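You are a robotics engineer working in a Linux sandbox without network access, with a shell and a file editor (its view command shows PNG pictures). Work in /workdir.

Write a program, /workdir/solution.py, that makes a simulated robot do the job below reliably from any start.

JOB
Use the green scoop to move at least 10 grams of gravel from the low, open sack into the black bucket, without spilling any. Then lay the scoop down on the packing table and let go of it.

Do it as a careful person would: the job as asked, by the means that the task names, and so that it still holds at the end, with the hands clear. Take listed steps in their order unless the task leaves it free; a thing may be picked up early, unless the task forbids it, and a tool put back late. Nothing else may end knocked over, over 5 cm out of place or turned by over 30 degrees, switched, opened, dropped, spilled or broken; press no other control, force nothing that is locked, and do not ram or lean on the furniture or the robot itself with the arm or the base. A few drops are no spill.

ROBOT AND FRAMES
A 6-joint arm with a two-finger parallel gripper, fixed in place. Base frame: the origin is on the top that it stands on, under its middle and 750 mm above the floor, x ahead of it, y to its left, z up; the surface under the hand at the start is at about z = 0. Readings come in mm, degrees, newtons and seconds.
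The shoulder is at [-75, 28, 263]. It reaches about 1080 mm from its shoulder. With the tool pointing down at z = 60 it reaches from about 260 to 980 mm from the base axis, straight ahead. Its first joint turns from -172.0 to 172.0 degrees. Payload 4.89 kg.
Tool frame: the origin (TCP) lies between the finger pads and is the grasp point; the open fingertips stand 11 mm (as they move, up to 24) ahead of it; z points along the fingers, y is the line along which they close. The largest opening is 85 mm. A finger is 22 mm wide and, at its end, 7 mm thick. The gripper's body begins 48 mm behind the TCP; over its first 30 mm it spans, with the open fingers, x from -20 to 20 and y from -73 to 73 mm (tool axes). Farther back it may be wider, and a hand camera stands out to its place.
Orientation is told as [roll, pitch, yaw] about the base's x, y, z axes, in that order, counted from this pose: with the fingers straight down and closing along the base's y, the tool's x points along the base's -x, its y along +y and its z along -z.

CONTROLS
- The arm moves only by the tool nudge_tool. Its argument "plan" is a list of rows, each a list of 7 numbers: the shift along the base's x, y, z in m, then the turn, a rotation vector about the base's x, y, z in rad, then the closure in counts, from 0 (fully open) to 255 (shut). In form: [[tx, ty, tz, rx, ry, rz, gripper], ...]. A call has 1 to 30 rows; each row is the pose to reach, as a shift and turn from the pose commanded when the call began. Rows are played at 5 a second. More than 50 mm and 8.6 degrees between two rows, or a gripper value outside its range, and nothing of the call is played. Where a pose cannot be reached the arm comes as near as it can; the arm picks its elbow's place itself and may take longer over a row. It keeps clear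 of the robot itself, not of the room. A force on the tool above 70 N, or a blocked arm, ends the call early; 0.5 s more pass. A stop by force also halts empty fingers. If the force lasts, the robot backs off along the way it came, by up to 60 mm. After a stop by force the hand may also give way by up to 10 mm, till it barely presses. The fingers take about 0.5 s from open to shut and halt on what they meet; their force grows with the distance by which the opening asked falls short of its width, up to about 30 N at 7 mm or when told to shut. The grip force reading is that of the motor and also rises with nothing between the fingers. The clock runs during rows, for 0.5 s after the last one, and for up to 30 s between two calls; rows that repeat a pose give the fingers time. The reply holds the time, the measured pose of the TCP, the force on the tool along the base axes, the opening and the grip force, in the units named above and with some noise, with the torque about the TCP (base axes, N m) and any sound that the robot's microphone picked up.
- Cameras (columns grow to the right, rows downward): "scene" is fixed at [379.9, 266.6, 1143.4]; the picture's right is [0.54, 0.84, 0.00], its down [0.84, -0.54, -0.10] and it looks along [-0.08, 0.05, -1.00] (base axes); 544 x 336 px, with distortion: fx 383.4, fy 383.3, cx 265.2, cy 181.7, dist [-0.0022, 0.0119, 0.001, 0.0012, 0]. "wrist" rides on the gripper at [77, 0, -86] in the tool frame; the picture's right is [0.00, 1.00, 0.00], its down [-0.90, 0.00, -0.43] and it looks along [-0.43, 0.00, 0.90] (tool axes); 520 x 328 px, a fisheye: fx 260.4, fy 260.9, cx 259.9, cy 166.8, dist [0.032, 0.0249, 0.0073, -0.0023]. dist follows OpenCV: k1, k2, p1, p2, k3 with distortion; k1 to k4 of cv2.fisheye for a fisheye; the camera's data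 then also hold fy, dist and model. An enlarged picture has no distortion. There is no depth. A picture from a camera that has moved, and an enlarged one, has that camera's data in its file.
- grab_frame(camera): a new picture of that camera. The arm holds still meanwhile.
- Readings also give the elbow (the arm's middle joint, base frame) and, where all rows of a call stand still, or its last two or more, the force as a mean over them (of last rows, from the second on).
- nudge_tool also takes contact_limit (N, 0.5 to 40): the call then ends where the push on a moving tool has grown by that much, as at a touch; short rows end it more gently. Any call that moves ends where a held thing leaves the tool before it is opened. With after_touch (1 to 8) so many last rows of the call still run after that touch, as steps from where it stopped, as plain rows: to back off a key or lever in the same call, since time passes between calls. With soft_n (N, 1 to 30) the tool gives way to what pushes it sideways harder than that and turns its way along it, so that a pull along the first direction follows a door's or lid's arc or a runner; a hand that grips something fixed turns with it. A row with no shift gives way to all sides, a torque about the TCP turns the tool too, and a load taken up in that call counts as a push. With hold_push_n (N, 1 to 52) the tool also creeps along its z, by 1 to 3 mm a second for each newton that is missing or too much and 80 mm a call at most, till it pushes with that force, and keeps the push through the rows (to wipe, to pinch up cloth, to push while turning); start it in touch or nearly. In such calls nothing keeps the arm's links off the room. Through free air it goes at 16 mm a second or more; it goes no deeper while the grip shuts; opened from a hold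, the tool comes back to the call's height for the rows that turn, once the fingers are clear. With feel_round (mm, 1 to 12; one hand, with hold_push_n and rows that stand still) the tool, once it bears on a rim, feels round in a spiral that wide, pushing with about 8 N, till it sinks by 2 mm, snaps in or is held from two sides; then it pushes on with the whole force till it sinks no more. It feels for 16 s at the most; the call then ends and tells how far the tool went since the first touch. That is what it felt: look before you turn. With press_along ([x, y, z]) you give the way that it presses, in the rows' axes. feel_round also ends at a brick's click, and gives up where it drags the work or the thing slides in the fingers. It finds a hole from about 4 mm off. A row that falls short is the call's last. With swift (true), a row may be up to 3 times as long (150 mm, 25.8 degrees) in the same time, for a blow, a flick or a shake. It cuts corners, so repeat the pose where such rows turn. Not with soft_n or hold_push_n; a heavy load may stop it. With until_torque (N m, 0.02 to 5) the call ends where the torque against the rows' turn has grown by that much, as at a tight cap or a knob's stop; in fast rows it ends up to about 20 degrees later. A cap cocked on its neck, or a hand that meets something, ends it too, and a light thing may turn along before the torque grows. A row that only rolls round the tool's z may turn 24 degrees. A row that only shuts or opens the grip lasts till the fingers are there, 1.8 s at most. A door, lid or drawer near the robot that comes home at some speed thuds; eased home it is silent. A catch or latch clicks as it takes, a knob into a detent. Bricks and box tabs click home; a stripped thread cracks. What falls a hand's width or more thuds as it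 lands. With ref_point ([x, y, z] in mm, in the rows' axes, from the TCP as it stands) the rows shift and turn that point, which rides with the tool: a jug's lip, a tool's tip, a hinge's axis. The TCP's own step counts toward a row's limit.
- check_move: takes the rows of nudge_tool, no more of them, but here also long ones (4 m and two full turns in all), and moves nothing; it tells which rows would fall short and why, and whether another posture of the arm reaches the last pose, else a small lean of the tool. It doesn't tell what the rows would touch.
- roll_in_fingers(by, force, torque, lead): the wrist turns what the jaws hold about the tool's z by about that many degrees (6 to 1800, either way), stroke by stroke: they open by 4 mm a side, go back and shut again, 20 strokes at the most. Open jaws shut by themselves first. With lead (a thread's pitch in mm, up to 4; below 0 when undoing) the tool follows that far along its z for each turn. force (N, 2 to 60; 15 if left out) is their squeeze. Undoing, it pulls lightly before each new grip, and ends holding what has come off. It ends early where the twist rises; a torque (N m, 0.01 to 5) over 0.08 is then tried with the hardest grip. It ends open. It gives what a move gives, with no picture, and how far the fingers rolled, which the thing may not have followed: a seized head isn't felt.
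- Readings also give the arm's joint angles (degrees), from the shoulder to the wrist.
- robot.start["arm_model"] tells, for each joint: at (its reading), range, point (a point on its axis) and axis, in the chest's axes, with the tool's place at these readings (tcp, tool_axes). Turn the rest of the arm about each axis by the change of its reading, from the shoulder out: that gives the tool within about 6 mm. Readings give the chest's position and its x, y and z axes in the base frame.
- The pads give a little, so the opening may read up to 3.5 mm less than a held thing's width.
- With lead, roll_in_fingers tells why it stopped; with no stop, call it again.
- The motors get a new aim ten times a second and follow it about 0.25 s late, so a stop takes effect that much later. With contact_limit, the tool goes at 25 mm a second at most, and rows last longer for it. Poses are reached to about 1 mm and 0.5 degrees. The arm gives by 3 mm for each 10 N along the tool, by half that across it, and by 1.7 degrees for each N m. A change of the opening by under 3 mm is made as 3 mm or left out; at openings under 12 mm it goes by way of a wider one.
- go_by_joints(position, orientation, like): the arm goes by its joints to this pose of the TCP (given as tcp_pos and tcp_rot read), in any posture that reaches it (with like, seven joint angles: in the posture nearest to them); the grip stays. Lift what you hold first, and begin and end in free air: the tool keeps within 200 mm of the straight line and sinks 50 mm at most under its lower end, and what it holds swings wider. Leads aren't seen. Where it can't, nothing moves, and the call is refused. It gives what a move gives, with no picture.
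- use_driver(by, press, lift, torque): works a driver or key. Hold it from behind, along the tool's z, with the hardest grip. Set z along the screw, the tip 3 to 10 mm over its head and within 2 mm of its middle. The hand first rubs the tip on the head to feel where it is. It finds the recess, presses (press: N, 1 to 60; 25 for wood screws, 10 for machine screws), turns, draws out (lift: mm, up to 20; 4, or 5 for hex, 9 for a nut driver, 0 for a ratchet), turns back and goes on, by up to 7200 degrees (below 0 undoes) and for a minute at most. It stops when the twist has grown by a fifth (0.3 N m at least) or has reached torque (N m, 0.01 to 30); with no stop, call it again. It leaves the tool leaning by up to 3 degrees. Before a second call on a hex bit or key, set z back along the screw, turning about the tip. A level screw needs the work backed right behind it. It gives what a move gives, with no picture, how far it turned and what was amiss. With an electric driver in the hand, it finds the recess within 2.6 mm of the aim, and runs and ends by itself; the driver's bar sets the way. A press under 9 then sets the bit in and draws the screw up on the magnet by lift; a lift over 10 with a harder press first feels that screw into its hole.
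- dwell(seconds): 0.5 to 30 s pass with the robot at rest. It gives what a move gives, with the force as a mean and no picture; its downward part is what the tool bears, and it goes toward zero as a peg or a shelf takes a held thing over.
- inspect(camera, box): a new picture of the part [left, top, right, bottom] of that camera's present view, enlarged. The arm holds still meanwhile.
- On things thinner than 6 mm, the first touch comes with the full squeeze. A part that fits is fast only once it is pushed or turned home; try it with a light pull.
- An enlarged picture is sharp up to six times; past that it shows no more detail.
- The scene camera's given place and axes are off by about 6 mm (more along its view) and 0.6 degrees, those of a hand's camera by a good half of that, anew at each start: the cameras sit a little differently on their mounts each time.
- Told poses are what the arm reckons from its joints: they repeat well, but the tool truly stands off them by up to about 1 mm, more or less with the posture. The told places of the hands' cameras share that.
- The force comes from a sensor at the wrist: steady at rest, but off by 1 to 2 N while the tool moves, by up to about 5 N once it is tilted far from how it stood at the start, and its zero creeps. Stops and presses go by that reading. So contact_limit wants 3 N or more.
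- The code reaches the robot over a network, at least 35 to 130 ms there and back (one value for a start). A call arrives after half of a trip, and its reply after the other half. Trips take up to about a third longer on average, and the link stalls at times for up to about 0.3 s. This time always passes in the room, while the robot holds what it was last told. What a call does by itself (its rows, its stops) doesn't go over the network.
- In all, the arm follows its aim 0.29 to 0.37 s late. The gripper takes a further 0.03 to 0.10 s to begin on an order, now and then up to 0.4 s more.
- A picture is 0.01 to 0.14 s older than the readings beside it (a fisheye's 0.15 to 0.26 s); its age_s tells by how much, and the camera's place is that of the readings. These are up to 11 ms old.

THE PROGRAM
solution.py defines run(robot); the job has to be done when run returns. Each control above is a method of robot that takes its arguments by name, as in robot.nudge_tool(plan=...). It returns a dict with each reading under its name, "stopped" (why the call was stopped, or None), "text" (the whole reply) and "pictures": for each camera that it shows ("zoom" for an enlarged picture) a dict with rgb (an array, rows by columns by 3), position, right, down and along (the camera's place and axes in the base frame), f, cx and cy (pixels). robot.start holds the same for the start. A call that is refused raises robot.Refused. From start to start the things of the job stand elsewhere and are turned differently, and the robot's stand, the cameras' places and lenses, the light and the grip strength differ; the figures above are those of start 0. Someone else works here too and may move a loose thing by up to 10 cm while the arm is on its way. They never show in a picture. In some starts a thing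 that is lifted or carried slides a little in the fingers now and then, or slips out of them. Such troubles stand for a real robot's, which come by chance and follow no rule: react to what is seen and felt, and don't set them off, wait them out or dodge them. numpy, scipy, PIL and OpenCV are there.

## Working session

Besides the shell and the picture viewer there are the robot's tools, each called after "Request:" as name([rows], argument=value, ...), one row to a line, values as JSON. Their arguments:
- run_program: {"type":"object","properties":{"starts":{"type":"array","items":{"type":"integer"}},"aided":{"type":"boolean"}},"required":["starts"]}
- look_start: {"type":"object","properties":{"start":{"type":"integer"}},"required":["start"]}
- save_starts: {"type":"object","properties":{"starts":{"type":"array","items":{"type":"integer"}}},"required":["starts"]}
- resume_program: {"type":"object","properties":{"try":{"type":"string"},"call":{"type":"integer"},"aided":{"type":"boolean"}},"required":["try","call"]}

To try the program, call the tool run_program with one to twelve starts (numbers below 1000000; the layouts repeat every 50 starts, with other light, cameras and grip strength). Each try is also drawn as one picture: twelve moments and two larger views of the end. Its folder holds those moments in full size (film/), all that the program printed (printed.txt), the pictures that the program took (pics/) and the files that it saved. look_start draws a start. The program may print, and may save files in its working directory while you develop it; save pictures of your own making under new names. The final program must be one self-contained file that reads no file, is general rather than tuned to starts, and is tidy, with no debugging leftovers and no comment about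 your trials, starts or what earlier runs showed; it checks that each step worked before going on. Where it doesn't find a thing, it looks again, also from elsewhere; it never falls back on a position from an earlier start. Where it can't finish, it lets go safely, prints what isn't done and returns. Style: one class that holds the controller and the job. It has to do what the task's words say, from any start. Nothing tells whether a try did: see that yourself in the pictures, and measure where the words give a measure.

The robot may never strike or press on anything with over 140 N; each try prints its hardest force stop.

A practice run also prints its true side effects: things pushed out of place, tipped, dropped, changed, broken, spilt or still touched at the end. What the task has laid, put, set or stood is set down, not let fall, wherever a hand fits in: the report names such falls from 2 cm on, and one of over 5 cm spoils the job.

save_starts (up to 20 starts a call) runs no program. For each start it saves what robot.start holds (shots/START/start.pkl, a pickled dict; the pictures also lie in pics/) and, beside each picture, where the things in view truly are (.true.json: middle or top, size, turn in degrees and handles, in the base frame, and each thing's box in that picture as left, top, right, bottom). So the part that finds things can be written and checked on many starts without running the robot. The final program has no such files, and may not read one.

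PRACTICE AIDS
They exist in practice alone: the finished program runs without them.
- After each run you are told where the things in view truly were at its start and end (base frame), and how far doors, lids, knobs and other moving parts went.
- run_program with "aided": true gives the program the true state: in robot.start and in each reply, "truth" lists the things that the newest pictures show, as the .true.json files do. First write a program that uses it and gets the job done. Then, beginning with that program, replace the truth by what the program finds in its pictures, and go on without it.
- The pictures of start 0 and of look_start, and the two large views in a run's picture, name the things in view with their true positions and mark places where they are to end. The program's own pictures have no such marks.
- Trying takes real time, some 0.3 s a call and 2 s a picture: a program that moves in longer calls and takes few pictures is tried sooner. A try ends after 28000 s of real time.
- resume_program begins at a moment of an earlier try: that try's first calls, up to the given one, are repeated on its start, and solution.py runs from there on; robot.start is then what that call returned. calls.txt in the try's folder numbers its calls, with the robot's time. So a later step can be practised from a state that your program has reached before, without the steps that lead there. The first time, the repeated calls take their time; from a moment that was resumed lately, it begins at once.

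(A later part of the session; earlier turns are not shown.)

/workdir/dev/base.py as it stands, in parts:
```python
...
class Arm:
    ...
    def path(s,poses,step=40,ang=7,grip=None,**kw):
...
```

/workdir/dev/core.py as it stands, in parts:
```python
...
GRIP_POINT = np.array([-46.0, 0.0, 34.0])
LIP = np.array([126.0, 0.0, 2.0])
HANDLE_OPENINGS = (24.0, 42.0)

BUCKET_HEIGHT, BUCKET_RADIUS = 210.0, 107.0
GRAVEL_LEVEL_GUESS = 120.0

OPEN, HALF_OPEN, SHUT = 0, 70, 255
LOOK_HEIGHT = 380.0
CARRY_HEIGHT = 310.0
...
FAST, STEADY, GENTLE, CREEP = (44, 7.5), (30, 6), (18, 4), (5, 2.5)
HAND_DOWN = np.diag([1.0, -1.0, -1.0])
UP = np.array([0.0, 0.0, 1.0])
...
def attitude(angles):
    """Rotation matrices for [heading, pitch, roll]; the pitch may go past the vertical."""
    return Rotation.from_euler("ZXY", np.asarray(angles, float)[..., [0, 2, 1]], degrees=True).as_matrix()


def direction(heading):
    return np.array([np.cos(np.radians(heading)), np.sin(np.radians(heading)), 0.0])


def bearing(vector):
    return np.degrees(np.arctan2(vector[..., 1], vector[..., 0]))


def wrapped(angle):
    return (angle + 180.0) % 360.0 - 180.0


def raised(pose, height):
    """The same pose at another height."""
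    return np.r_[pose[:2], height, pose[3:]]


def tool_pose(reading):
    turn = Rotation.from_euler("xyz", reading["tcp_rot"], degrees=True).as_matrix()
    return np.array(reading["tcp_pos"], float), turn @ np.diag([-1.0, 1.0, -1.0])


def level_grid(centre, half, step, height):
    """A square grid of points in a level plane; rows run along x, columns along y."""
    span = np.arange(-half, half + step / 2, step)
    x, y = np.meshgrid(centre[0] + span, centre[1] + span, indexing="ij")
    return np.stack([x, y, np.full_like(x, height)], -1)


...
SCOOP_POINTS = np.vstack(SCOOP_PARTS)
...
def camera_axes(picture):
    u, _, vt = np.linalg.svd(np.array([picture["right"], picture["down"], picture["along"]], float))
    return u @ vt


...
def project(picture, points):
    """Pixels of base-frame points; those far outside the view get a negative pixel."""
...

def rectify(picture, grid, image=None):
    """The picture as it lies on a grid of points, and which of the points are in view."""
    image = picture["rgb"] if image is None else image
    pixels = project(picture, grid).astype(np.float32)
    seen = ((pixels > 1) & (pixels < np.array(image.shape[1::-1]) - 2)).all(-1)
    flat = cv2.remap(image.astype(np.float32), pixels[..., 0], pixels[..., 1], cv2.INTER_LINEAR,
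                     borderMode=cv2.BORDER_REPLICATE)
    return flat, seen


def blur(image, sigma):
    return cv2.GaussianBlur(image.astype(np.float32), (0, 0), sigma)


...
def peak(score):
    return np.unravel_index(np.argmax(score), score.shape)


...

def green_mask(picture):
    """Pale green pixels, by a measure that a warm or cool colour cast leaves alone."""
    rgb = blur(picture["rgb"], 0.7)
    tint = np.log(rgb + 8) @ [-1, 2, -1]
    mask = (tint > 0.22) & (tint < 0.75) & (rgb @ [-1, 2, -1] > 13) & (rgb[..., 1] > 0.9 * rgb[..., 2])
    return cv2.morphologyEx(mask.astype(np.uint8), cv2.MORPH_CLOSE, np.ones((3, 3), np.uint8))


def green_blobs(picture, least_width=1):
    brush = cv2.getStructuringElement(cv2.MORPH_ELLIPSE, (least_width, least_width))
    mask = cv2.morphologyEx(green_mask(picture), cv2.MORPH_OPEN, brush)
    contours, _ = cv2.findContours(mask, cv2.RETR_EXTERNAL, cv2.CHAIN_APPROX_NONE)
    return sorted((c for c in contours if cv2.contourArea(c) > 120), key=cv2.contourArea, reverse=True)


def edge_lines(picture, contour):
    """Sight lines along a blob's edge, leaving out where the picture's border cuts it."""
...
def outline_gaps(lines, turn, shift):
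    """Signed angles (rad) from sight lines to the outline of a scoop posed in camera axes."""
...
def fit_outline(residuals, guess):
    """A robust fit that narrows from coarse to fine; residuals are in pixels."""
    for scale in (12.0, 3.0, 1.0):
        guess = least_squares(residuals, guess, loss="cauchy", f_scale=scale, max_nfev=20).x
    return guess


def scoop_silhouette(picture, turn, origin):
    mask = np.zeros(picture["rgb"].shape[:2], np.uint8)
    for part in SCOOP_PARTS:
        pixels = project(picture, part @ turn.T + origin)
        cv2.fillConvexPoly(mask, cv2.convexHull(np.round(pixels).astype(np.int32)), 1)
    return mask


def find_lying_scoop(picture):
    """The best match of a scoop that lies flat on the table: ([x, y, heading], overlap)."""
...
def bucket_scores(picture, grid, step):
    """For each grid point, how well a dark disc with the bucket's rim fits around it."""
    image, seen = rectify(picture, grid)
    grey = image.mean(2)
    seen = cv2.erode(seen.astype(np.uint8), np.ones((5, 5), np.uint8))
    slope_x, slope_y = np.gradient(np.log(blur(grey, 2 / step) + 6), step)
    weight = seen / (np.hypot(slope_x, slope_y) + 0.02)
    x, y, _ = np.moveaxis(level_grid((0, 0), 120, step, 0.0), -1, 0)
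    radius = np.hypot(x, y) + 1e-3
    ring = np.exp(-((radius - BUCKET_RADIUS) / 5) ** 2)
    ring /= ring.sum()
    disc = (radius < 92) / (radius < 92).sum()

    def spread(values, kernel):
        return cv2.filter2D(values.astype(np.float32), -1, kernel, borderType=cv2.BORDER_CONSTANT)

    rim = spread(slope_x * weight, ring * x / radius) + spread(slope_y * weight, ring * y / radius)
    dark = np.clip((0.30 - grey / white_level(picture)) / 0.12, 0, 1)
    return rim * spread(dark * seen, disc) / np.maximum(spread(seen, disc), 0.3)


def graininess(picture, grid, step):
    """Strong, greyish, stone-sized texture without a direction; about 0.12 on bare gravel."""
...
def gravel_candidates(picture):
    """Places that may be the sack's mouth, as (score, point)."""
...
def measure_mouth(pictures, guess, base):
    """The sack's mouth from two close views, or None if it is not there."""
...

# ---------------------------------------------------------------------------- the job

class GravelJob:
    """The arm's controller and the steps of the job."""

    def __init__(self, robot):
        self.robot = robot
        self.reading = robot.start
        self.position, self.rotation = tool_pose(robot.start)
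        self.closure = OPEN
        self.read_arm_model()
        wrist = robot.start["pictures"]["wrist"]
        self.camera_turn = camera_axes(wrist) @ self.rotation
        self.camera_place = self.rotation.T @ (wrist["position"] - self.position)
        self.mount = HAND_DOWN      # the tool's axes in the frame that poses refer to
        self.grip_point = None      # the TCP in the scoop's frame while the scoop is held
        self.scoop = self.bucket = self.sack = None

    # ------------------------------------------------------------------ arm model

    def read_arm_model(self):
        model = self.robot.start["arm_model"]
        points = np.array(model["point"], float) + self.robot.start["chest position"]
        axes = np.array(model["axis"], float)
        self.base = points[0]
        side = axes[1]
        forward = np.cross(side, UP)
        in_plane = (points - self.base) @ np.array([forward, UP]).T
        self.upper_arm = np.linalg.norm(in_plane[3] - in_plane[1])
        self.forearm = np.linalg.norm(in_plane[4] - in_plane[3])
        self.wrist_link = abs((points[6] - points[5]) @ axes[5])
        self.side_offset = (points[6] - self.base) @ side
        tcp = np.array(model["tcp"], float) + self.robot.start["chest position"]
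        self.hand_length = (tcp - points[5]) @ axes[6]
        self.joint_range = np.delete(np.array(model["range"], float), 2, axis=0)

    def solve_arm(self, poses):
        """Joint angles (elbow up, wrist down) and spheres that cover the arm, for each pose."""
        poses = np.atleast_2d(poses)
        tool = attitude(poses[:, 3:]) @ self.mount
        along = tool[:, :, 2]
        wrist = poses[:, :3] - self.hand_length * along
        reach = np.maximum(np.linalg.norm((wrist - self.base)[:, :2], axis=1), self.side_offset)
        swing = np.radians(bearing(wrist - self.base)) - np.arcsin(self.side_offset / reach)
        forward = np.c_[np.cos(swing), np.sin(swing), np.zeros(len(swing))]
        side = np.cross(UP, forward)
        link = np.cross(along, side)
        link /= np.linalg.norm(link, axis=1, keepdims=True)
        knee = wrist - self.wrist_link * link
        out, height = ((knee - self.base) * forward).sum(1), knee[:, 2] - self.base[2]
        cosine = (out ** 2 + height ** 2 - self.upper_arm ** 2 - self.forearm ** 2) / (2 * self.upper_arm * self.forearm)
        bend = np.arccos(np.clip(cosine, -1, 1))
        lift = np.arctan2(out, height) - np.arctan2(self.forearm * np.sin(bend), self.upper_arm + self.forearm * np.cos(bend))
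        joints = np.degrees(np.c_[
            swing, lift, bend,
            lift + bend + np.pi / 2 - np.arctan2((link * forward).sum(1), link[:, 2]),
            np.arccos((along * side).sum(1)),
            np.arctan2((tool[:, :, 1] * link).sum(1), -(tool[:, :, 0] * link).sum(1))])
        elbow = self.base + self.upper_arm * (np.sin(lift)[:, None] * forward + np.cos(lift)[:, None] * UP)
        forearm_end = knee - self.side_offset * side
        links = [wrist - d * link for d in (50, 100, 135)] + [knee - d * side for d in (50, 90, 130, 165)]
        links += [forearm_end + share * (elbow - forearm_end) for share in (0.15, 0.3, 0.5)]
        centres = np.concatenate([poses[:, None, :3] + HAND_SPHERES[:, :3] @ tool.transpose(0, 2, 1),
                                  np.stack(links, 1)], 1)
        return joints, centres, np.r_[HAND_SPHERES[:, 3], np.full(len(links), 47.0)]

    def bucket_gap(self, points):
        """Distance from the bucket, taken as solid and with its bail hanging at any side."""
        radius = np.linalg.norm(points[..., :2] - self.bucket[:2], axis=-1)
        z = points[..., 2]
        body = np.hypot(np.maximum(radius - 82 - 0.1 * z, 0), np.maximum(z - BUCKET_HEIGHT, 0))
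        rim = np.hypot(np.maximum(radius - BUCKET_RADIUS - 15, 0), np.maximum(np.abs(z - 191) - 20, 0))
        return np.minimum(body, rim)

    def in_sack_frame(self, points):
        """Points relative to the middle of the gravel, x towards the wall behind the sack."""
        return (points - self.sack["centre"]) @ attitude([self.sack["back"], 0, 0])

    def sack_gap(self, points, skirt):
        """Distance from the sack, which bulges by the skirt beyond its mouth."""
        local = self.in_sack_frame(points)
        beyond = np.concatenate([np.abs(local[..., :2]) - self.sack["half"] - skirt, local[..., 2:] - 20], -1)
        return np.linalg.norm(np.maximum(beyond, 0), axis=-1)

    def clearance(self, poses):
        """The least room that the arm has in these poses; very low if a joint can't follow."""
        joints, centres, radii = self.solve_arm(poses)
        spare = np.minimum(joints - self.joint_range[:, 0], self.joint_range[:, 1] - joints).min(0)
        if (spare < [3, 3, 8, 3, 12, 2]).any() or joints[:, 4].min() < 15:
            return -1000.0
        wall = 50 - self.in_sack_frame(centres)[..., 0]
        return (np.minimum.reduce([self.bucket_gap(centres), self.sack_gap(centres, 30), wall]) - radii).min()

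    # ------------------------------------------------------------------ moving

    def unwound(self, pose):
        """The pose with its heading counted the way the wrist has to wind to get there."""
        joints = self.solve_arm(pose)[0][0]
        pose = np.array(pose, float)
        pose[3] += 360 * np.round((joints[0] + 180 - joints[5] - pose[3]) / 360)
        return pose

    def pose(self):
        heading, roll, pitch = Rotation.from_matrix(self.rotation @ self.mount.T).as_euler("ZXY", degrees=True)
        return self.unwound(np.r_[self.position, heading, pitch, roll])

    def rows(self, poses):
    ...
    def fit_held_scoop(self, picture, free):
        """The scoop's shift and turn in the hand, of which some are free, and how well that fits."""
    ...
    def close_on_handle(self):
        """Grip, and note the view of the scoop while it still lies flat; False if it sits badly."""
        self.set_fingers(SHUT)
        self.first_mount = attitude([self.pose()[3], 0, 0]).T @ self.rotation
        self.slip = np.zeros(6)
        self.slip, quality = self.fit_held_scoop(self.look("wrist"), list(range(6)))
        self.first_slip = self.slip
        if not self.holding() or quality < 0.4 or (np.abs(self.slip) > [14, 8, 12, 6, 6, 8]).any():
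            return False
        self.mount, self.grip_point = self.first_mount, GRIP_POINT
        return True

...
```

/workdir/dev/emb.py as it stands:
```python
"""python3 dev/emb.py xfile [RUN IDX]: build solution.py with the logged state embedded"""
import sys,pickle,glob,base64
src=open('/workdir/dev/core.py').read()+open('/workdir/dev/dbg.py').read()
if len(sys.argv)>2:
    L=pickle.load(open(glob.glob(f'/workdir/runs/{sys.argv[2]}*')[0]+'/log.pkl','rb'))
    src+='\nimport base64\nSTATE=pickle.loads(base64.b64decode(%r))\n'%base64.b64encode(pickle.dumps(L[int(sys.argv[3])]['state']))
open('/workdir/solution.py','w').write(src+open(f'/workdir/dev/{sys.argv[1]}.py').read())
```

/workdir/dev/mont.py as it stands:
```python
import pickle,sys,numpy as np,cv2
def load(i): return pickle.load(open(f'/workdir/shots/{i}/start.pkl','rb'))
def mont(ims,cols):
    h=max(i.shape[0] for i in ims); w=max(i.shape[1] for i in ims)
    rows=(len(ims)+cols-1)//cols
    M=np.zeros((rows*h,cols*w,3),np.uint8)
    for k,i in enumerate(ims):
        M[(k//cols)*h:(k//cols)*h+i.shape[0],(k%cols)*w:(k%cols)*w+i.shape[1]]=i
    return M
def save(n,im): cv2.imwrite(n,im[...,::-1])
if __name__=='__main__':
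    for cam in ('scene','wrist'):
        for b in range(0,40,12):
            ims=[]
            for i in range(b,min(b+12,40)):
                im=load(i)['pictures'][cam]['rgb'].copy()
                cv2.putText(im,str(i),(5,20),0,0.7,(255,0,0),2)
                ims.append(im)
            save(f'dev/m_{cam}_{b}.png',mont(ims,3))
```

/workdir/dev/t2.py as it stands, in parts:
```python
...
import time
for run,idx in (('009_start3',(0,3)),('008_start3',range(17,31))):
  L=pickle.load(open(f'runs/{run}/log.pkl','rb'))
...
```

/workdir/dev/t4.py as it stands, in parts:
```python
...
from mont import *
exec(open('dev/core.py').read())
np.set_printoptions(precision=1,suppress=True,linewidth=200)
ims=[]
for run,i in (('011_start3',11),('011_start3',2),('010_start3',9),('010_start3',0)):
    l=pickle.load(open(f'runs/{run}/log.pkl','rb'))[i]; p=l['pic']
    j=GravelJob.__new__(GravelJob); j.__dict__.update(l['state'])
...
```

View /workdir/dev/a.png

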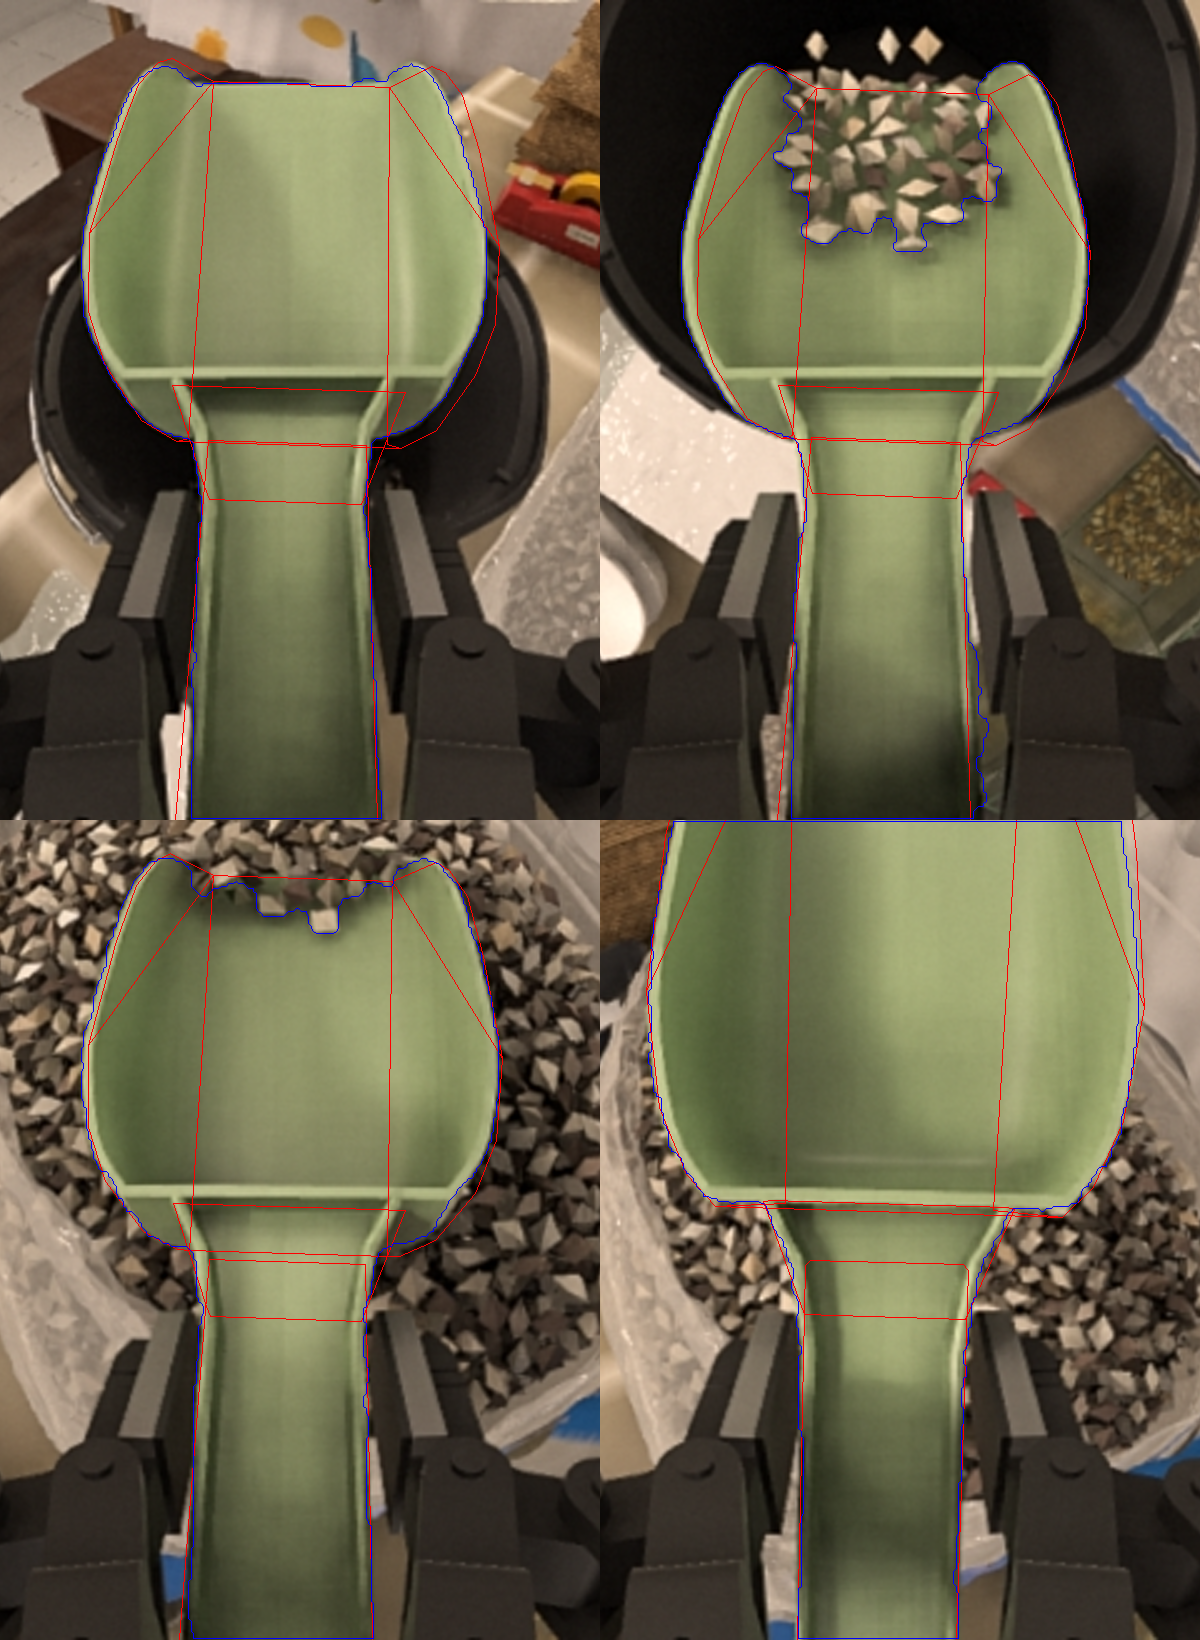

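```bash
cd /workdir && cat > dev/t5.py <<'E'
import sys,pickle; sys.path.insert(0,'dev')
from mont import *
exec(open('dev/core.py').read())
np.set_printoptions(precision=1,suppress=True,linewidth=200)
def fit(self,picture,prev,loss):
    lines=edge_lines(picture,green_blobs(picture,9)[0])
    def gaps(slip):
        turn = self.camera_turn @ self.first_mount.T @ attitude(slip[3:])
        shift = -self.camera_turn @ self.camera_place - turn @ (GRIP_POINT + slip[:3])
        return picture["f"] * outline_gaps(lines, turn, shift)
    res=lambda s: np.r_[gaps(s), s / [20, 3, 10, 2, 20, 2]]
    s=prev
    for scale in (12,3,1): s=least_squares(res,s,loss=loss if scale<12 else 'cauchy',f_scale=scale,max_nfev=20).x
    return s,np.mean(abs(gaps(s))<2)
prev={}
for run,lo in (('008_start3',16),('010_start3',0),('011_start3',0)):
  L=pickle.load(open(f'runs/{run}/log.pkl','rb'))
  for i,l in enumerate(L):
    if i<lo or l['pic'].get('model')!='fisheye' or 'first_slip' not in l['state']: continue
    j=GravelJob.__new__(GravelJob); j.__dict__.update(l['state']); t=[t for t in l['truth'] if 'scoop' in t['name']][0]
    pos,rot=tool_pose(l['reading']); out=f"{run[:3]} {i:2d} {l['tag']:7s}"
    for loss in ('cauchy','arctan'):
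        s,q=fit(j,l['pic'],prev.get(loss,j.first_slip) if i>lo or run[:3]=='011' else j.first_slip,loss); prev[loss]=s
        ch=s-j.first_slip*[1,0,1,0,1,0]; R=rot@j.first_mount.T@attitude(ch[3:]); o=pos-R@(GRIP_POINT+ch[:3])
        out+=f" | {ch} q{q:.2f} c{o+R@[0,0,21.5]-t['centre']} t{np.degrees(np.arccos(R[2,2]))-t['tilt']:.1f}"
    print(out)
E
python3 dev/t5.py
```

```text
008 17         | [-0.2 -2.9  0.8 -1.8 -0.5  0.3] q0.92 c[2.3 0.6 0.5] t-0.3 | [-0.3 -1.9 -4.1 -1.   2.9 -1. ] q0.80 c[1.7 1.1 2.5] t2.0
008 18 dig0    | [ 0.4 -3.2  3.1 -1.8 -1.2 -0.2] q0.83 c[-4.1  0.8 -0.2] t-0.9 | [ 1.1 -3.2  3.8 -1.9 -1.6  0.1] q0.82 c[-4.5  0.3 -0.3] t-1.3
008 19 dig1    | [ 0.4 -3.2  3.4 -1.9 -1.8 -1. ] q0.87 c[-3.4  1.2 -0.1] t-1.0 | [ 1.4 -3.2  4.3 -2.1 -2.2  0.2] q0.85 c[-4.2  0.5 -0.1] t-1.4
008 20 dig2    | [ 0.2 -3.2  3.3 -1.8 -2.4 -0.9] q0.89 c[-3.9  1.1 -0.2] t-1.1 | [ 0.4 -3.2  4.  -1.9 -3.  -0.6] q0.88 c[-3.9  1.1 -0.3] t-1.7
008 21 dig3    | [ 0.1 -3.1  3.2 -1.8 -2.5 -1.2] q0.88 c[-3.7  1.6  0.1] t-0.9 | [ 1.1 -3.2  4.3 -1.9 -3.2 -0.4] q0.86 c[-4.3  0.9  0.1] t-1.5
008 22 dig4    | [-0.3 -3.1  3.9 -1.7 -3.1 -0.4] q0.92 c[-3.4  2.1 -0.8] t-1.6 | [ 0.4 -3.   5.4 -1.8 -4.3  0.8] q0.82 c[-3.7  1.9 -1.1] t-2.9
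008 23 dig5    | [-0.6 -3.   2.6 -1.8 -2.2  0.8] q0.93 c[-2.8  2.7  0.4] t-1.1 | [-0.7 -3.   2.8 -1.9 -2.9  0.1] q0.89 c[-2.3  2.9  0.7] t-1.8
008 24 dig6    | [-0.6 -3.   2.  -1.9 -1.6  0.7] q0.90 c[-3.5  2.1  0.5] t-0.4 | [-0.7 -3.   2.  -1.9 -1.7  0.2] q0.90 c[-3.3  2.1  0.6] t-0.5
008 25 dig7    | [-0.6 -3.   1.9 -1.8 -1.4  0.2] q0.90 c[-3.5  2.5 -0. ] t-0.8 | [-0.7 -3.   2.  -1.7 -1.6 -0.4] q0.88 c[-3.3  2.6 -0.1] t-0.6
008 26 dig8    | [-0.7 -3.   1.3 -1.8 -1.   0.3] q0.91 c[-2.7  1.6  0.6] t-0.5 | [-0.9 -3.   1.8 -1.7 -1.5  0.4] q0.87 c[-2.6  2.   0.6] t0.1
008 27 dig9    | [-0.1 -3.   1.8 -1.7 -0.8 -0.2] q0.84 c[-3.1  1.8 -0.6] t-0.1 | [ 0.2 -3.1  2.2 -1.8 -1.  -0.7] q0.80 c[-3.1  1.6 -1. ] t0.1
008 28 dig10   | [-0.3 -3.1  2.  -1.6 -1.  -0.3] q0.85 c[-3.4  2.5 -0.1] t0.3 | [-0.4 -3.2  2.  -1.6 -1.  -0.5] q0.83 c[-3.4  2.6 -0. ] t0.3
008 29 dig11   | [ 0.  -3.   2.7 -1.5 -1.4 -0.8] q0.81 c[-2.8  1.8 -1.1] t0.2 | [ 1.  -3.   3.8 -1.6 -2.1 -0.5] q0.80 c[-3.   1.6 -1.9] t0.9
008 30 dig12   | [ 0.2 -2.9  3.4 -1.5 -1.8  0.1] q0.85 c[-3.4  2.3 -1.2] t1.0 | [ 0.6 -3.   5.  -1.5 -3.1  0.7] q0.78 c[-3.5  2.6 -1.5] t2.4
010  0 w0      | [-0.5 -2.9  1.9 -1.5 -0.4 -0.1] q0.89 c[-3.6  1.9  0.2] t0.2 | [-0.5 -3.2  0.3 -1.7  0.7  0.5] q0.85 c[-4.   1.5  0.7] t-0.9
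010  3 A0      | [-0.5 -3.   4.  -1.3 -2.5 -1. ] q0.52 c[-3.2  1.3 -0.8] t-1.5 | [-0.8 -3.1  4.9 -1.1 -3.7  0.1] q0.51 c[-3.4  2.  -1. ] t-2.7
010  4 Ain     | [ 0.  -3.   4.1 -1.4 -2.6 -3.2] q0.87 c[-3.2  0.8 -0.6] t-1.5 | [ 1.  -3.   5.6 -1.6 -3.5 -1.8] q0.84 c[-3.8 -0.  -0.7] t-2.5
010  5 Ain     | [-0.3 -3.   4.3 -1.5 -2.9 -2. ] q0.87 c[-3.2  1.4 -1. ] t-1.8 | [ 0.1 -3.1  5.1 -1.5 -3.5 -1.4] q0.85 c[-3.5  1.  -1.1] t-2.4
010  6 Aup0    | [-0.3 -3.   4.7 -1.6 -1.9 -0.6] q0.88 c[-3.7  0.9 -0.5] t-3.4 | [ 0.3 -3.   5.6 -1.6 -2.7 -0.4] q0.84 c[-3.9  0.6 -0.6] t-4.3
010  7 Aup1    | [ 0.  -2.9  2.5 -1.4  2.5 -0.8] q0.93 c[-3.4  0.8 -0.8] t-1.2 | [ 0.4 -2.9  2.8 -1.4  1.9 -1.6] q0.89 c[-3.3  0.5 -0.7] t-1.7
010  8 Aup2    | [ 0.7 -2.6 -1.5 -0.6 13.4 -1.6] q0.79 c[-3.2  0.1  0.2] t0.6 | [ 0.7 -2.5 -1.1 -0.1 13.1 -3. ] q0.78 c[-2.9  0.   0. ] t0.4
010  9 Aup3    | [ 1.8 -2.8 -5.5 -0.7 23.7 -0.3] q0.74 c[-4.4 -0.4  0.3] t2.1 | [ 1.9 -2.8 -5.8 -0.8 23.6 -0.6] q0.72 c[-4.3 -0.5  0.8] t2.0
010 10 Afull   | [ 0.5 -2.7 -4.6 -0.4 24.5 -0.4] q0.86 c[-4.4  1.2 -1.4] t-3.1 | [ 0.3 -2.9 -4.6 -0.7 24.6 -0.5] q0.82 c[-4.2  1.4 -1.4] t-3.2
010 13 Aempty  | [ 0.5 -2.8 -4.7 -0.3 25.  -0.2] q0.87 c[-3.7  1.4 -2.1] t-2.7 | [ 0.4 -2.8 -4.5 -0.5 25.  -0.3] q0.84 c[-3.6  1.5 -2.2] t-2.7
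010 16 B0      | [ 1.7 -2.7 -3.8 -0.3 24.  -0.8] q0.85 c[-4.8 -0.7  0.5] t1.7 | [ 1.5 -2.8 -4.1 -0.2 24.1 -1.1] q0.82 c[-4.7 -0.4  0.5] t1.8
010 17 Bin     | [ 1.1 -2.7 -4.5 -0.5 24.3  0.3] q0.87 c[-4.1 -0.6  0.8] t2.0 | [ 1.1 -3.  -4.6 -1.2 24.2  1.2] q0.85 c[-4.3 -0.4  1. ] t1.9
010 18 Bin     | [ 1.7 -2.5 -4.6 -0.1 24.  -0.5] q0.76 c[-4.6 -0.3  0.9] t1.4 | [ 2.  -2.5 -4.  -0.1 23.5 -0.9] q0.73 c[-4.5 -0.6  0.8] t0.9
010 19 Bup0    | [ 2.1 -2.6 -5.1 -0.3 24.8 -0.3] q0.72 c[-4.3 -1.4  1.5] t1.5 | [ 2.4 -2.7 -5.2 -0.4 24.6 -0.3] q0.67 c[-4.3 -1.5  1.8] t1.3
010 20 Bup1    | [ 1.8 -2.7 -6.3 -0.5 25.7  0.4] q0.51 c[-4.3 -1.1  0.3] t1.7 | [ 2.5 -3.1 -6.7 -1.2 25.6  1.5] q0.48 c[-4.9 -1.5  0.9] t1.9
010 21 Bup2    | [ 1.3 -2.4 -6.5  0.5 27.8  0. ] q0.53 c[-4.  -0.6  0.1] t-2.7 | [ 3.  -0.8 -8.2  3.6 33.4 -7.5] q0.37 c[-1.8 -4.  -2.2] t5.1
010 22 Bup3    | [ 0.9 -2.4 -5.7  0.5 28.1  0.2] q0.65 c[-4.1  0.8 -0.7] t-3.3 | [ 0.6 -2.3 -5.8  1.  28.2 -0.5] q0.63 c[-3.9  1.  -0.6] t-3.5
010 23 Bfull   | [ 0.5 -2.6 -4.5  0.5 28.1  0. ] q0.87 c[-3.9  1.1 -1.9] t-2.2 | [ 0.3 -2.7 -4.5  0.1 28.2  0.4] q0.84 c[-3.9  1.3 -1.9] t-2.3
010 26 Bempty  | [ 0.3 -2.6 -4.7  0.4 28.2  0.2] q0.83 c[-3.9  1.7 -2. ] t-2.8 | [ 0.  -2.7 -4.7  0.1 28.2  0.3] q0.81 c[-3.8  1.9 -2. ] t-2.8
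011  0 p0      | [ 2.1 -2.6 -5.5 -0.  27.3  1.2] q0.93 c[-0.9 -3.5 -0.6] t-1.2 | [ 2.2 -2.8 -5.9 -0.4 27.5  1.7] q0.90 c[-1.  -3.7 -0.2] t-0.9
011  1 p30     | [ 2.3 -2.5 -3.7  0.2 25.9  0.5] q0.62 c[-0.6 -4.1  0.8] t0.9 | [ 2.4 -3.  -4.4 -1.  25.5  2.3] q0.56 c[-1.3 -4.1  1.8] t0.6
011  2 p50     | [ 1.9 -2.1 -5.8  0.7 27.   0.3] q0.66 c[-1.2 -2.3  1.9] t1.2 | [ 2.  -2.1 -7.5  0.7 27.6  0.4] q0.65 c[-1.7 -1.7  2.8] t1.8
011  3 p65     | [ 1.6 -2.3 -4.8  0.3 26.3  0.8] q0.63 c[-2.4 -2.4  1.8] t0.3 | [ 1.7 -2.2 -4.4  0.7 25.2  0.3] q0.59 c[-2.6 -2.   2. ] t-0.8
011  4 p80     | [ 5.7 -2.3 -3.6  0.6 25.6  0.1] q0.55 c[-1.4 -2.9  6.6] t-0.4 | [  2.1  -0.7 -11.1   2.   29.7  -0.1] q0.52 c[-4.1  1.5  4.4] t3.7
011  5 p90     | [ 1.9 -2.9 -2.3 -1.3 25.2  2.6] q0.69 c[-2.1 -3.5  2.9] t-0.6 | [ 1.8 -3.2 -2.6 -2.  24.9  3.5] q0.65 c[-2.7 -3.2  2.9] t-1.0
011  6 p100    | [ 0.7 -2.5 -0.9  0.4 25.9  0.5] q0.69 c[-0.3 -4.3  2.6] t0.3 | [ 0.2 -2.6  0.6  0.6 25.5  0.4] q0.66 c[ 0.5 -5.3  2.2] t-0.1
011  7 p110    | [ 0.1 -2.5 -0.7  0.5 26.2  0.2] q0.71 c[-0.8 -5.1  2.2] t0.2 | [-0.1 -2.6  0.6  0.6 25.7  0.3] q0.69 c[-0.3 -5.9  2.2] t-0.3
011  8 p120    | [-0.3 -2.8 -0.4 -0.2 26.8  1. ] q0.69 c[-0.  -5.5  3.5] t1.3 | [-0.9 -2.8  1.3  0.2 26.5  1.5] q0.67 c[ 0.6 -7.1  3.7] t1.0
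011  9 p130    | [-0.2 -2.1 -3.7  0.6 28.2  0.8] q0.67 c[-1.3 -3.2  2.8] t2.4 | [-0.1 -1.3 -6.8  1.4 29.2  0.3] q0.67 c[-2.1 -1.5  1.6] t3.4
011 10 p138    | [-0.4 -2.7 -1.4 -0.  27.3  0.7] q0.59 c[-0.8 -3.8  4. ] t1.7 | [-0.4 -2.6 -0.4  0.6 26.6 -0.2] q0.57 c[-0.3 -4.   4.3] t1.0
011 11 back    | [ 2.  -2.5 -5.7  0.2 27.5  0.9] q0.95 c[-0.4 -3.9  0.1] t-1.7 | [ 2.  -2.7 -6.2 -0.2 27.7  1.4] q0.91 c[-0.5 -4.1  0.5] t-1.7
```

```bash
cd /workdir && cp dev/core.py dev/core_v1.py && cat > dev/t6.py <<'E'
import sys,pickle; sys.path.insert(0,'dev')
from mont import *
exec(open('dev/core_v1.py').read())
np.set_printoptions(precision=1,suppress=True,linewidth=200)
ims=[]
for run,i in (('010_start3',10),('010_start3',23),('010_start3',18),('011_start3',0),('011_start3',1),('011_start3',2),('011_start3',11),('010_start3',0)):
    l=pickle.load(open(f'runs/{run}/log.pkl','rb'))[i]; p=l['pic']
    j=GravelJob.__new__(GravelJob); j.__dict__.update(l['state'])
    s,q=j.fit_held_scoop(p,list(range(6)))
    pos,rot=tool_pose(l['reading']); R=rot@j.first_mount.T@attitude(s[3:]); o=pos-R@(GRIP_POINT+s[:3])
    g=level_grid((62,0),70,0.5,7)[:,70:-70]; im,seen=rectify(p,g@R.T+o)
    tint=np.log(blur(im,1)+8)@[-1,2,-1]
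    ims.append(np.vstack([im.astype(np.uint8)[::-1],cv2.applyColorMap(np.clip(tint*400,0,255).astype(np.uint8),cv2.COLORMAP_JET)[::-1,:,::-1]]))
save('dev/a.png',cv2.resize(mont(ims,8),None,fx=1.4,fy=1.4))
E
python3 dev/t6.py
```

```text
(no output)
```

View /workdir/dev/a.png

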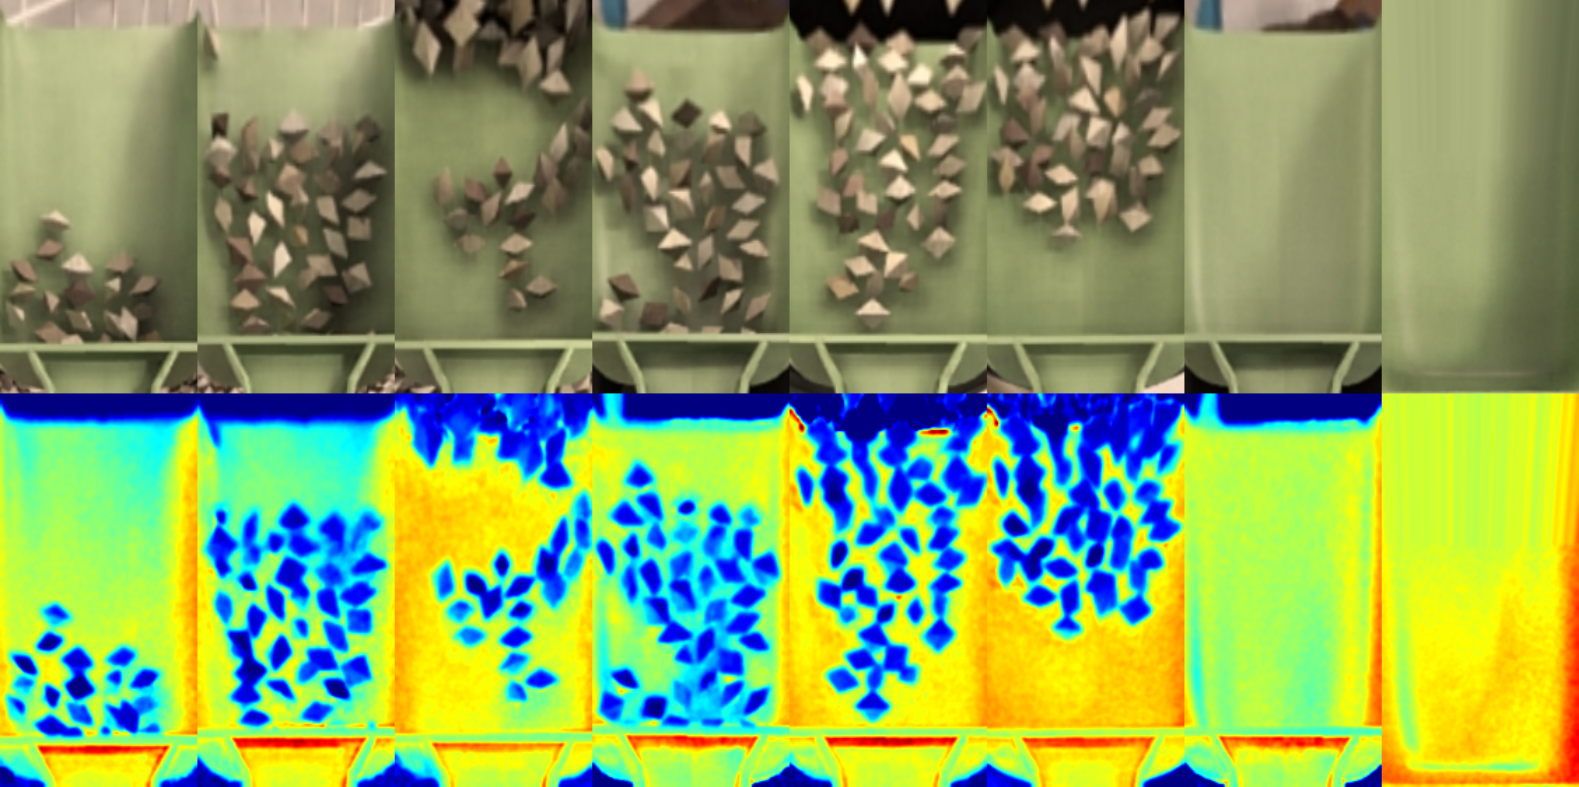

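```bash
cd /workdir && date && python3 - <<'E'
s=open('dev/core_v1.py').read()
head=s[:s.index('# ---------------------------------------------------------------------------- the job')]
head=head.replace('''BUCKET_HEIGHT, BUCKET_RADIUS = 210.0, 107.0
GRAVEL_LEVEL_GUESS = 120.0
''','''# Under load the scoop turns in the fingers until, at this lean, its handle rests on the palm.
SEATED_LEAN = 57.0
GRIP_LEANS = (25, 18, 10, 0)

BUCKET_HEIGHT, BUCKET_RADIUS = 210.0, 107.0
GRAVEL_LEVEL_GUESS = 120.0
STONE_GRAMS, STONE_AREA = 1.5, 45.0
WANTED_GRAMS, AIMED_GRAMS = 10.0, 22.0

# The lip's way while pouring: distance past the bucket's middle, height, pitch.
# The last stones leave the bowl only well past the vertical.
POUR_PATH = [(30, 290, 0), (20, 240, 25), (0, 180, 60), (-15, 165, 90), (-25, 172, 110), (-30, 185, 128)]
''')
head=head.replace('''def raised(pose, height):''','''def between(poses, count):
    """A path with more poses filled in."""
    return np.vstack([np.linspace(a, b, count) for a, b in zip(poses, poses[1:])])


def raised(pose, height):''')
head=head.replace('''    flat = cv2.remap(image.astype(np.float32), pixels[..., 0], pixels[..., 1], cv2.INTER_LINEAR,
                     borderMode=cv2.BORDER_REPLICATE)
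    return flat, seen
''','''    if "hidden" in picture:
        seen &= cv2.remap(picture["hidden"], pixels, None, cv2.INTER_NEAREST) == 0
    flat = cv2.remap(picture["rgb"].astype(np.float32), pixels, None, cv2.INTER_LINEAR,
                     borderMode=cv2.BORDER_REPLICATE)
    return flat, seen
''').replace('''def rectify(picture, grid, image=None):''','''def rectify(picture, grid):''').replace('''    image = picture["rgb"] if image is None else image
''','').replace('''(pixels < np.array(image.shape[1::-1]) - 2)).all(-1)''','''(pixels < np.array(picture["rgb"].shape[1::-1]) - 2)).all(-1)''')
head=head.replace('''def green_mask(picture):
    """Pale green pixels, by a measure that a warm or cool colour cast leaves alone."""
    rgb = blur(picture["rgb"], 0.7)
    tint = np.log(rgb + 8) @ [-1, 2, -1]
''','''def green_tint(rgb):
    """Greenness, by a measure that a warm or cool colour cast leaves alone."""
    return np.log(rgb + 8) @ [-1, 2, -1]


def green_mask(picture):
    rgb = blur(picture["rgb"], 0.7)
    tint = green_tint(rgb)
''')
head=head.replace('''    rim = spread(slope_x * weight, ring * x / radius) + spread(slope_y * weight, ring * y / radius)
''','''    rim = spread(slope_x * weight, ring * x / radius) + spread(slope_y * weight, ring * y / radius)
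    if "hidden" in picture:
        rim /= np.maximum(spread(seen, ring), 0.6)
''')
head+='''def grams_in_bowl(picture, turn, origin):
    """The gravel seen on the floor of a scoop in this pose; a heap counts for less than it is."""
    step = 0.5
    floor = level_grid((66, 0), 50, step, 7.0)[:, 40:-40]
    image, seen = rectify({key: picture[key] for key in picture if key != "hidden"}, floor @ turn.T + origin)
    tint = green_tint(blur(image, 1))
    stony = (tint < min(0.19, 0.55 * np.percentile(tint, 90))) & seen
    stony = cv2.morphologyEx(stony.astype(np.uint8), cv2.MORPH_OPEN, np.ones((4, 4), np.uint8))
    return STONE_GRAMS * stony.sum() * step ** 2 / STONE_AREA


def grams_in_bucket(picture, bucket):
    """The gravel seen on the bucket's dark bottom, counted stone by stone."""
    grid = level_grid(bucket, 95, 0.5, 8.0)
    image, seen = rectify(picture, grid)
    grey = np.log(blur(image.mean(2), 2) + 6)
    ground = cv2.morphologyEx(grey, cv2.MORPH_OPEN, cv2.getStructuringElement(cv2.MORPH_ELLIPSE, (31, 31)))
    glint = blur(grey - ground, 3)
    tops = (glint == cv2.dilate(glint, np.ones((15, 15), np.uint8))) & (glint > 0.2)
    return STONE_GRAMS * (tops & seen & (np.linalg.norm(grid[..., :2] - bucket[:2], axis=2) < 92)).sum()


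'''
open('dev/head.py','w').write(head)
a=s.index('    def read_arm_model'); b=s.index('    def bucket_gap')
arm=s[a:b].replace('tool = attitude(poses[:, 3:]) @ self.mount','tool = self.tool_axes(poses)')
job='''# ---------------------------------------------------------------------------- the job

class GravelJob:
    """The arm's controller and the steps of the job."""

    def __init__(self, robot):
        self.robot = robot
        self.reading = robot.start
        self.position, self.rotation = tool_pose(robot.start)
        self.closure = OPEN
        self.read_arm_model()
        wrist = robot.start["pictures"]["wrist"]
        self.camera_turn = camera_axes(wrist) @ self.rotation
        self.camera_place = self.rotation.T @ (wrist["position"] - self.position)
        self.grip_point = None      # the TCP in the scoop's frame, while the scoop is held
        self.lean = 0.0             # how far the hand leans back from the held scoop's upright
        self.held_fit = self.fit_bias = None
        self.scoop = self.bucket = self.sack = None
        self.load = 0.0             # grams seen in the scoop
        self.delivered = 0.0        # grams seen in the bucket
        self.laid_down = False

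    # ------------------------------------------------------------------ arm model

'''+arm+'''    def bucket_gap(self, points):
        """Distance from the bucket, taken as solid and with its bail hanging at any side."""
        radius = np.linalg.norm(points[..., :2] - self.bucket[:2], axis=-1)
        z = points[..., 2]
        body = np.hypot(np.maximum(radius - 82 - 0.1 * z, 0), np.maximum(z - BUCKET_HEIGHT, 0))
        rim = np.hypot(np.maximum(radius - BUCKET_RADIUS - 15, 0), np.maximum(np.abs(z - 191) - 20, 0))
        return np.minimum(body, rim)

    def in_sack_frame(self, points):
        """Points relative to the middle of the gravel, x towards the wall behind the sack."""
        return (points - self.sack["centre"]) @ attitude([self.sack["back"], 0, 0])

    def sack_gap(self, points, skirt):
        """Distance from the sack, which bulges by the skirt beyond its mouth."""
        local = self.in_sack_frame(points)
        beyond = np.concatenate([np.abs(local[..., :2]) - self.sack["half"] - skirt, local[..., 2:] - 20], -1)
        return np.linalg.norm(np.maximum(beyond, 0), axis=-1)

    def clearance(self, poses):
        """The least room that the arm has in these poses; very low if a joint can't follow."""
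        joints, centres, radii = self.solve_arm(poses)
        spare = np.minimum(joints - self.joint_range[:, 0], self.joint_range[:, 1] - joints).min(0)
        jumps = np.abs(np.diff(joints, axis=0)) > 90
        if (spare < [3, 3, 8, 3, 12, 2]).any() or joints[:, 4].min() < 15 or jumps.any():
            return -1000.0
        wall = 50 - self.in_sack_frame(centres)[..., 0]
        return (np.minimum.reduce([self.bucket_gap(centres), self.sack_gap(centres, 30), wall]) - radii).min()

    def scoop_clearance(self, poses):
        """The least room between the held scoop and the bucket or the sack in these poses."""
        if self.grip_point is None:
            return np.inf
        poses = np.atleast_2d(poses)
        points = poses[:, None, :3] + (SCOOP_POINTS - self.grip_point) @ attitude(poses[:, 3:]).transpose(0, 2, 1)
        return min(self.bucket_gap(points).min(), self.sack_gap(points, 60).min())

    # ------------------------------------------------------------------ moving

    def tool_axes(self, poses):
        return attitude(poses[..., 3:] - [0, self.lean, 0]) @ HAND_DOWN

    def unwound(self, pose):
        """The pose with its heading counted the way the wrist has to wind to get there."""
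        joints = self.solve_arm(pose)[0][0]
        pose = np.array(pose, float)
        pose[3] += 360 * np.round((joints[0] + 180 - joints[5] - pose[3]) / 360)
        return pose

    def pose(self):
        heading, roll, pitch = Rotation.from_matrix(self.rotation @ HAND_DOWN).as_euler("ZXY", degrees=True)
        return self.unwound(np.r_[self.position, heading, pitch + self.lean, roll])

    def lip_pose(self, lip, heading, pitch):
        """The pose that puts the held scoop's lip at this point."""
        return np.r_[lip + attitude([heading, pitch, 0]) @ (self.grip_point - LIP), heading, pitch, 0]

    def held_scoop(self):
        """The held scoop's axes and origin in the base frame."""
        turn = attitude(self.pose()[3:])
        return turn, self.position - turn @ self.grip_point

    def rows(self, poses):
        turns = Rotation.from_matrix(self.tool_axes(poses) @ self.rotation.T).as_rotvec()
        return np.c_[(poses[:, :3] - self.position) / 1000, turns, np.full(len(poses), self.closure)].tolist()

    def play(self, poses, **options):
        """One call of the arm. Returns why it ended early, or None."""
        self.reading = self.robot.nudge_tool(plan=self.rows(poses), **options)
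        trouble = self.reading["stopped"] or ("out of reach" if "out of reach" in self.reading["text"] else None)
        if trouble:
            self.position, self.rotation = tool_pose(self.reading)
        else:
            self.position, self.rotation = poses[-1, :3], self.tool_axes(poses[-1])
        if self.grip_point is not None and not self.holding():
            self.grip_point, self.lean, self.load = None, 0.0, 0.0
            raise RuntimeError("the scoop has left the fingers")
        return trouble

    def follow(self, waypoints, speed, **options):
        """Go through the waypoints, easing in and out. Returns why it ended early, or None."""
        path = np.array([self.pose()] + [self.unwound(pose) for pose in waypoints])
        steps = np.diff(path, axis=0)
        cost = np.maximum(np.linalg.norm(steps[:, :3], axis=1) / speed[0],
                          (np.hypot(steps[:, 3], steps[:, 4]) + np.abs(steps[:, 5])) / speed[1])
        clock = np.r_[0, np.cumsum(cost + 1e-6)]
        calls = int(np.ceil(clock[-1] / 26))
        count = int(np.ceil(clock[-1] / calls)) + 2
        pace = np.minimum(np.minimum(np.arange(1, count + 1), np.arange(count, 0, -1)), 3)
        shares = np.r_[np.cumsum(pace) / pace.sum(), 1.0]
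        for call in range(calls):
            times = (call + shares) * clock[-1] / calls
            trouble = self.play(np.array([np.interp(times, clock, column) for column in path.T]).T, **options)
            if trouble:
                return trouble
        return None

    def move(self, waypoints, speed):
        trouble = self.follow(waypoints, speed)
        if trouble:
            raise RuntimeError(f"a move ended early ({trouble})")

    def crossing(self, start, goal):
        """A straight way between two high poses, bent round the base and the wrist's limit."""
        start, goal = self.unwound(start), self.unwound(goal)
        way = np.linspace(start, goal, 16)
        offset = way[:, :2] - self.base[:2]
        radius = np.linalg.norm(offset, axis=1)
        least = min(radius[0], radius[-1], 380.0)
        way[:, :2] = self.base[:2] + offset * np.maximum(1, least / radius)[:, None]
        joints = self.solve_arm(way)[0]
        twist = joints[:, 5] + 360 * np.round((joints[:, 0] + 180 - way[:, 3] - joints[:, 5]) / 360)
        way[1:-1, 3] += (twist - np.clip(twist, -168, 168))[1:-1]
        return way

    def travel(self, goal, height, speed):
        """Rise to a safe height, cross over and come down on the goal."""
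        here = self.pose()
        way = self.crossing(raised(here, max(here[2], height)), raised(goal, max(goal[2], height)))
        self.move([*way, goal], speed)

    def way_down(self, pose):
        """The room on, and the poses of, a way down to a low pose, wide of the bucket's rim."""
        away = np.r_[direction(bearing(pose[:3] - self.bucket)), 0, 0, 0]
        best = None
        for berth in (0, 20, 40):
            way = np.array([raised(pose, pose[2] + 275) + berth * away, raised(pose, pose[2] + 130) + berth * away,
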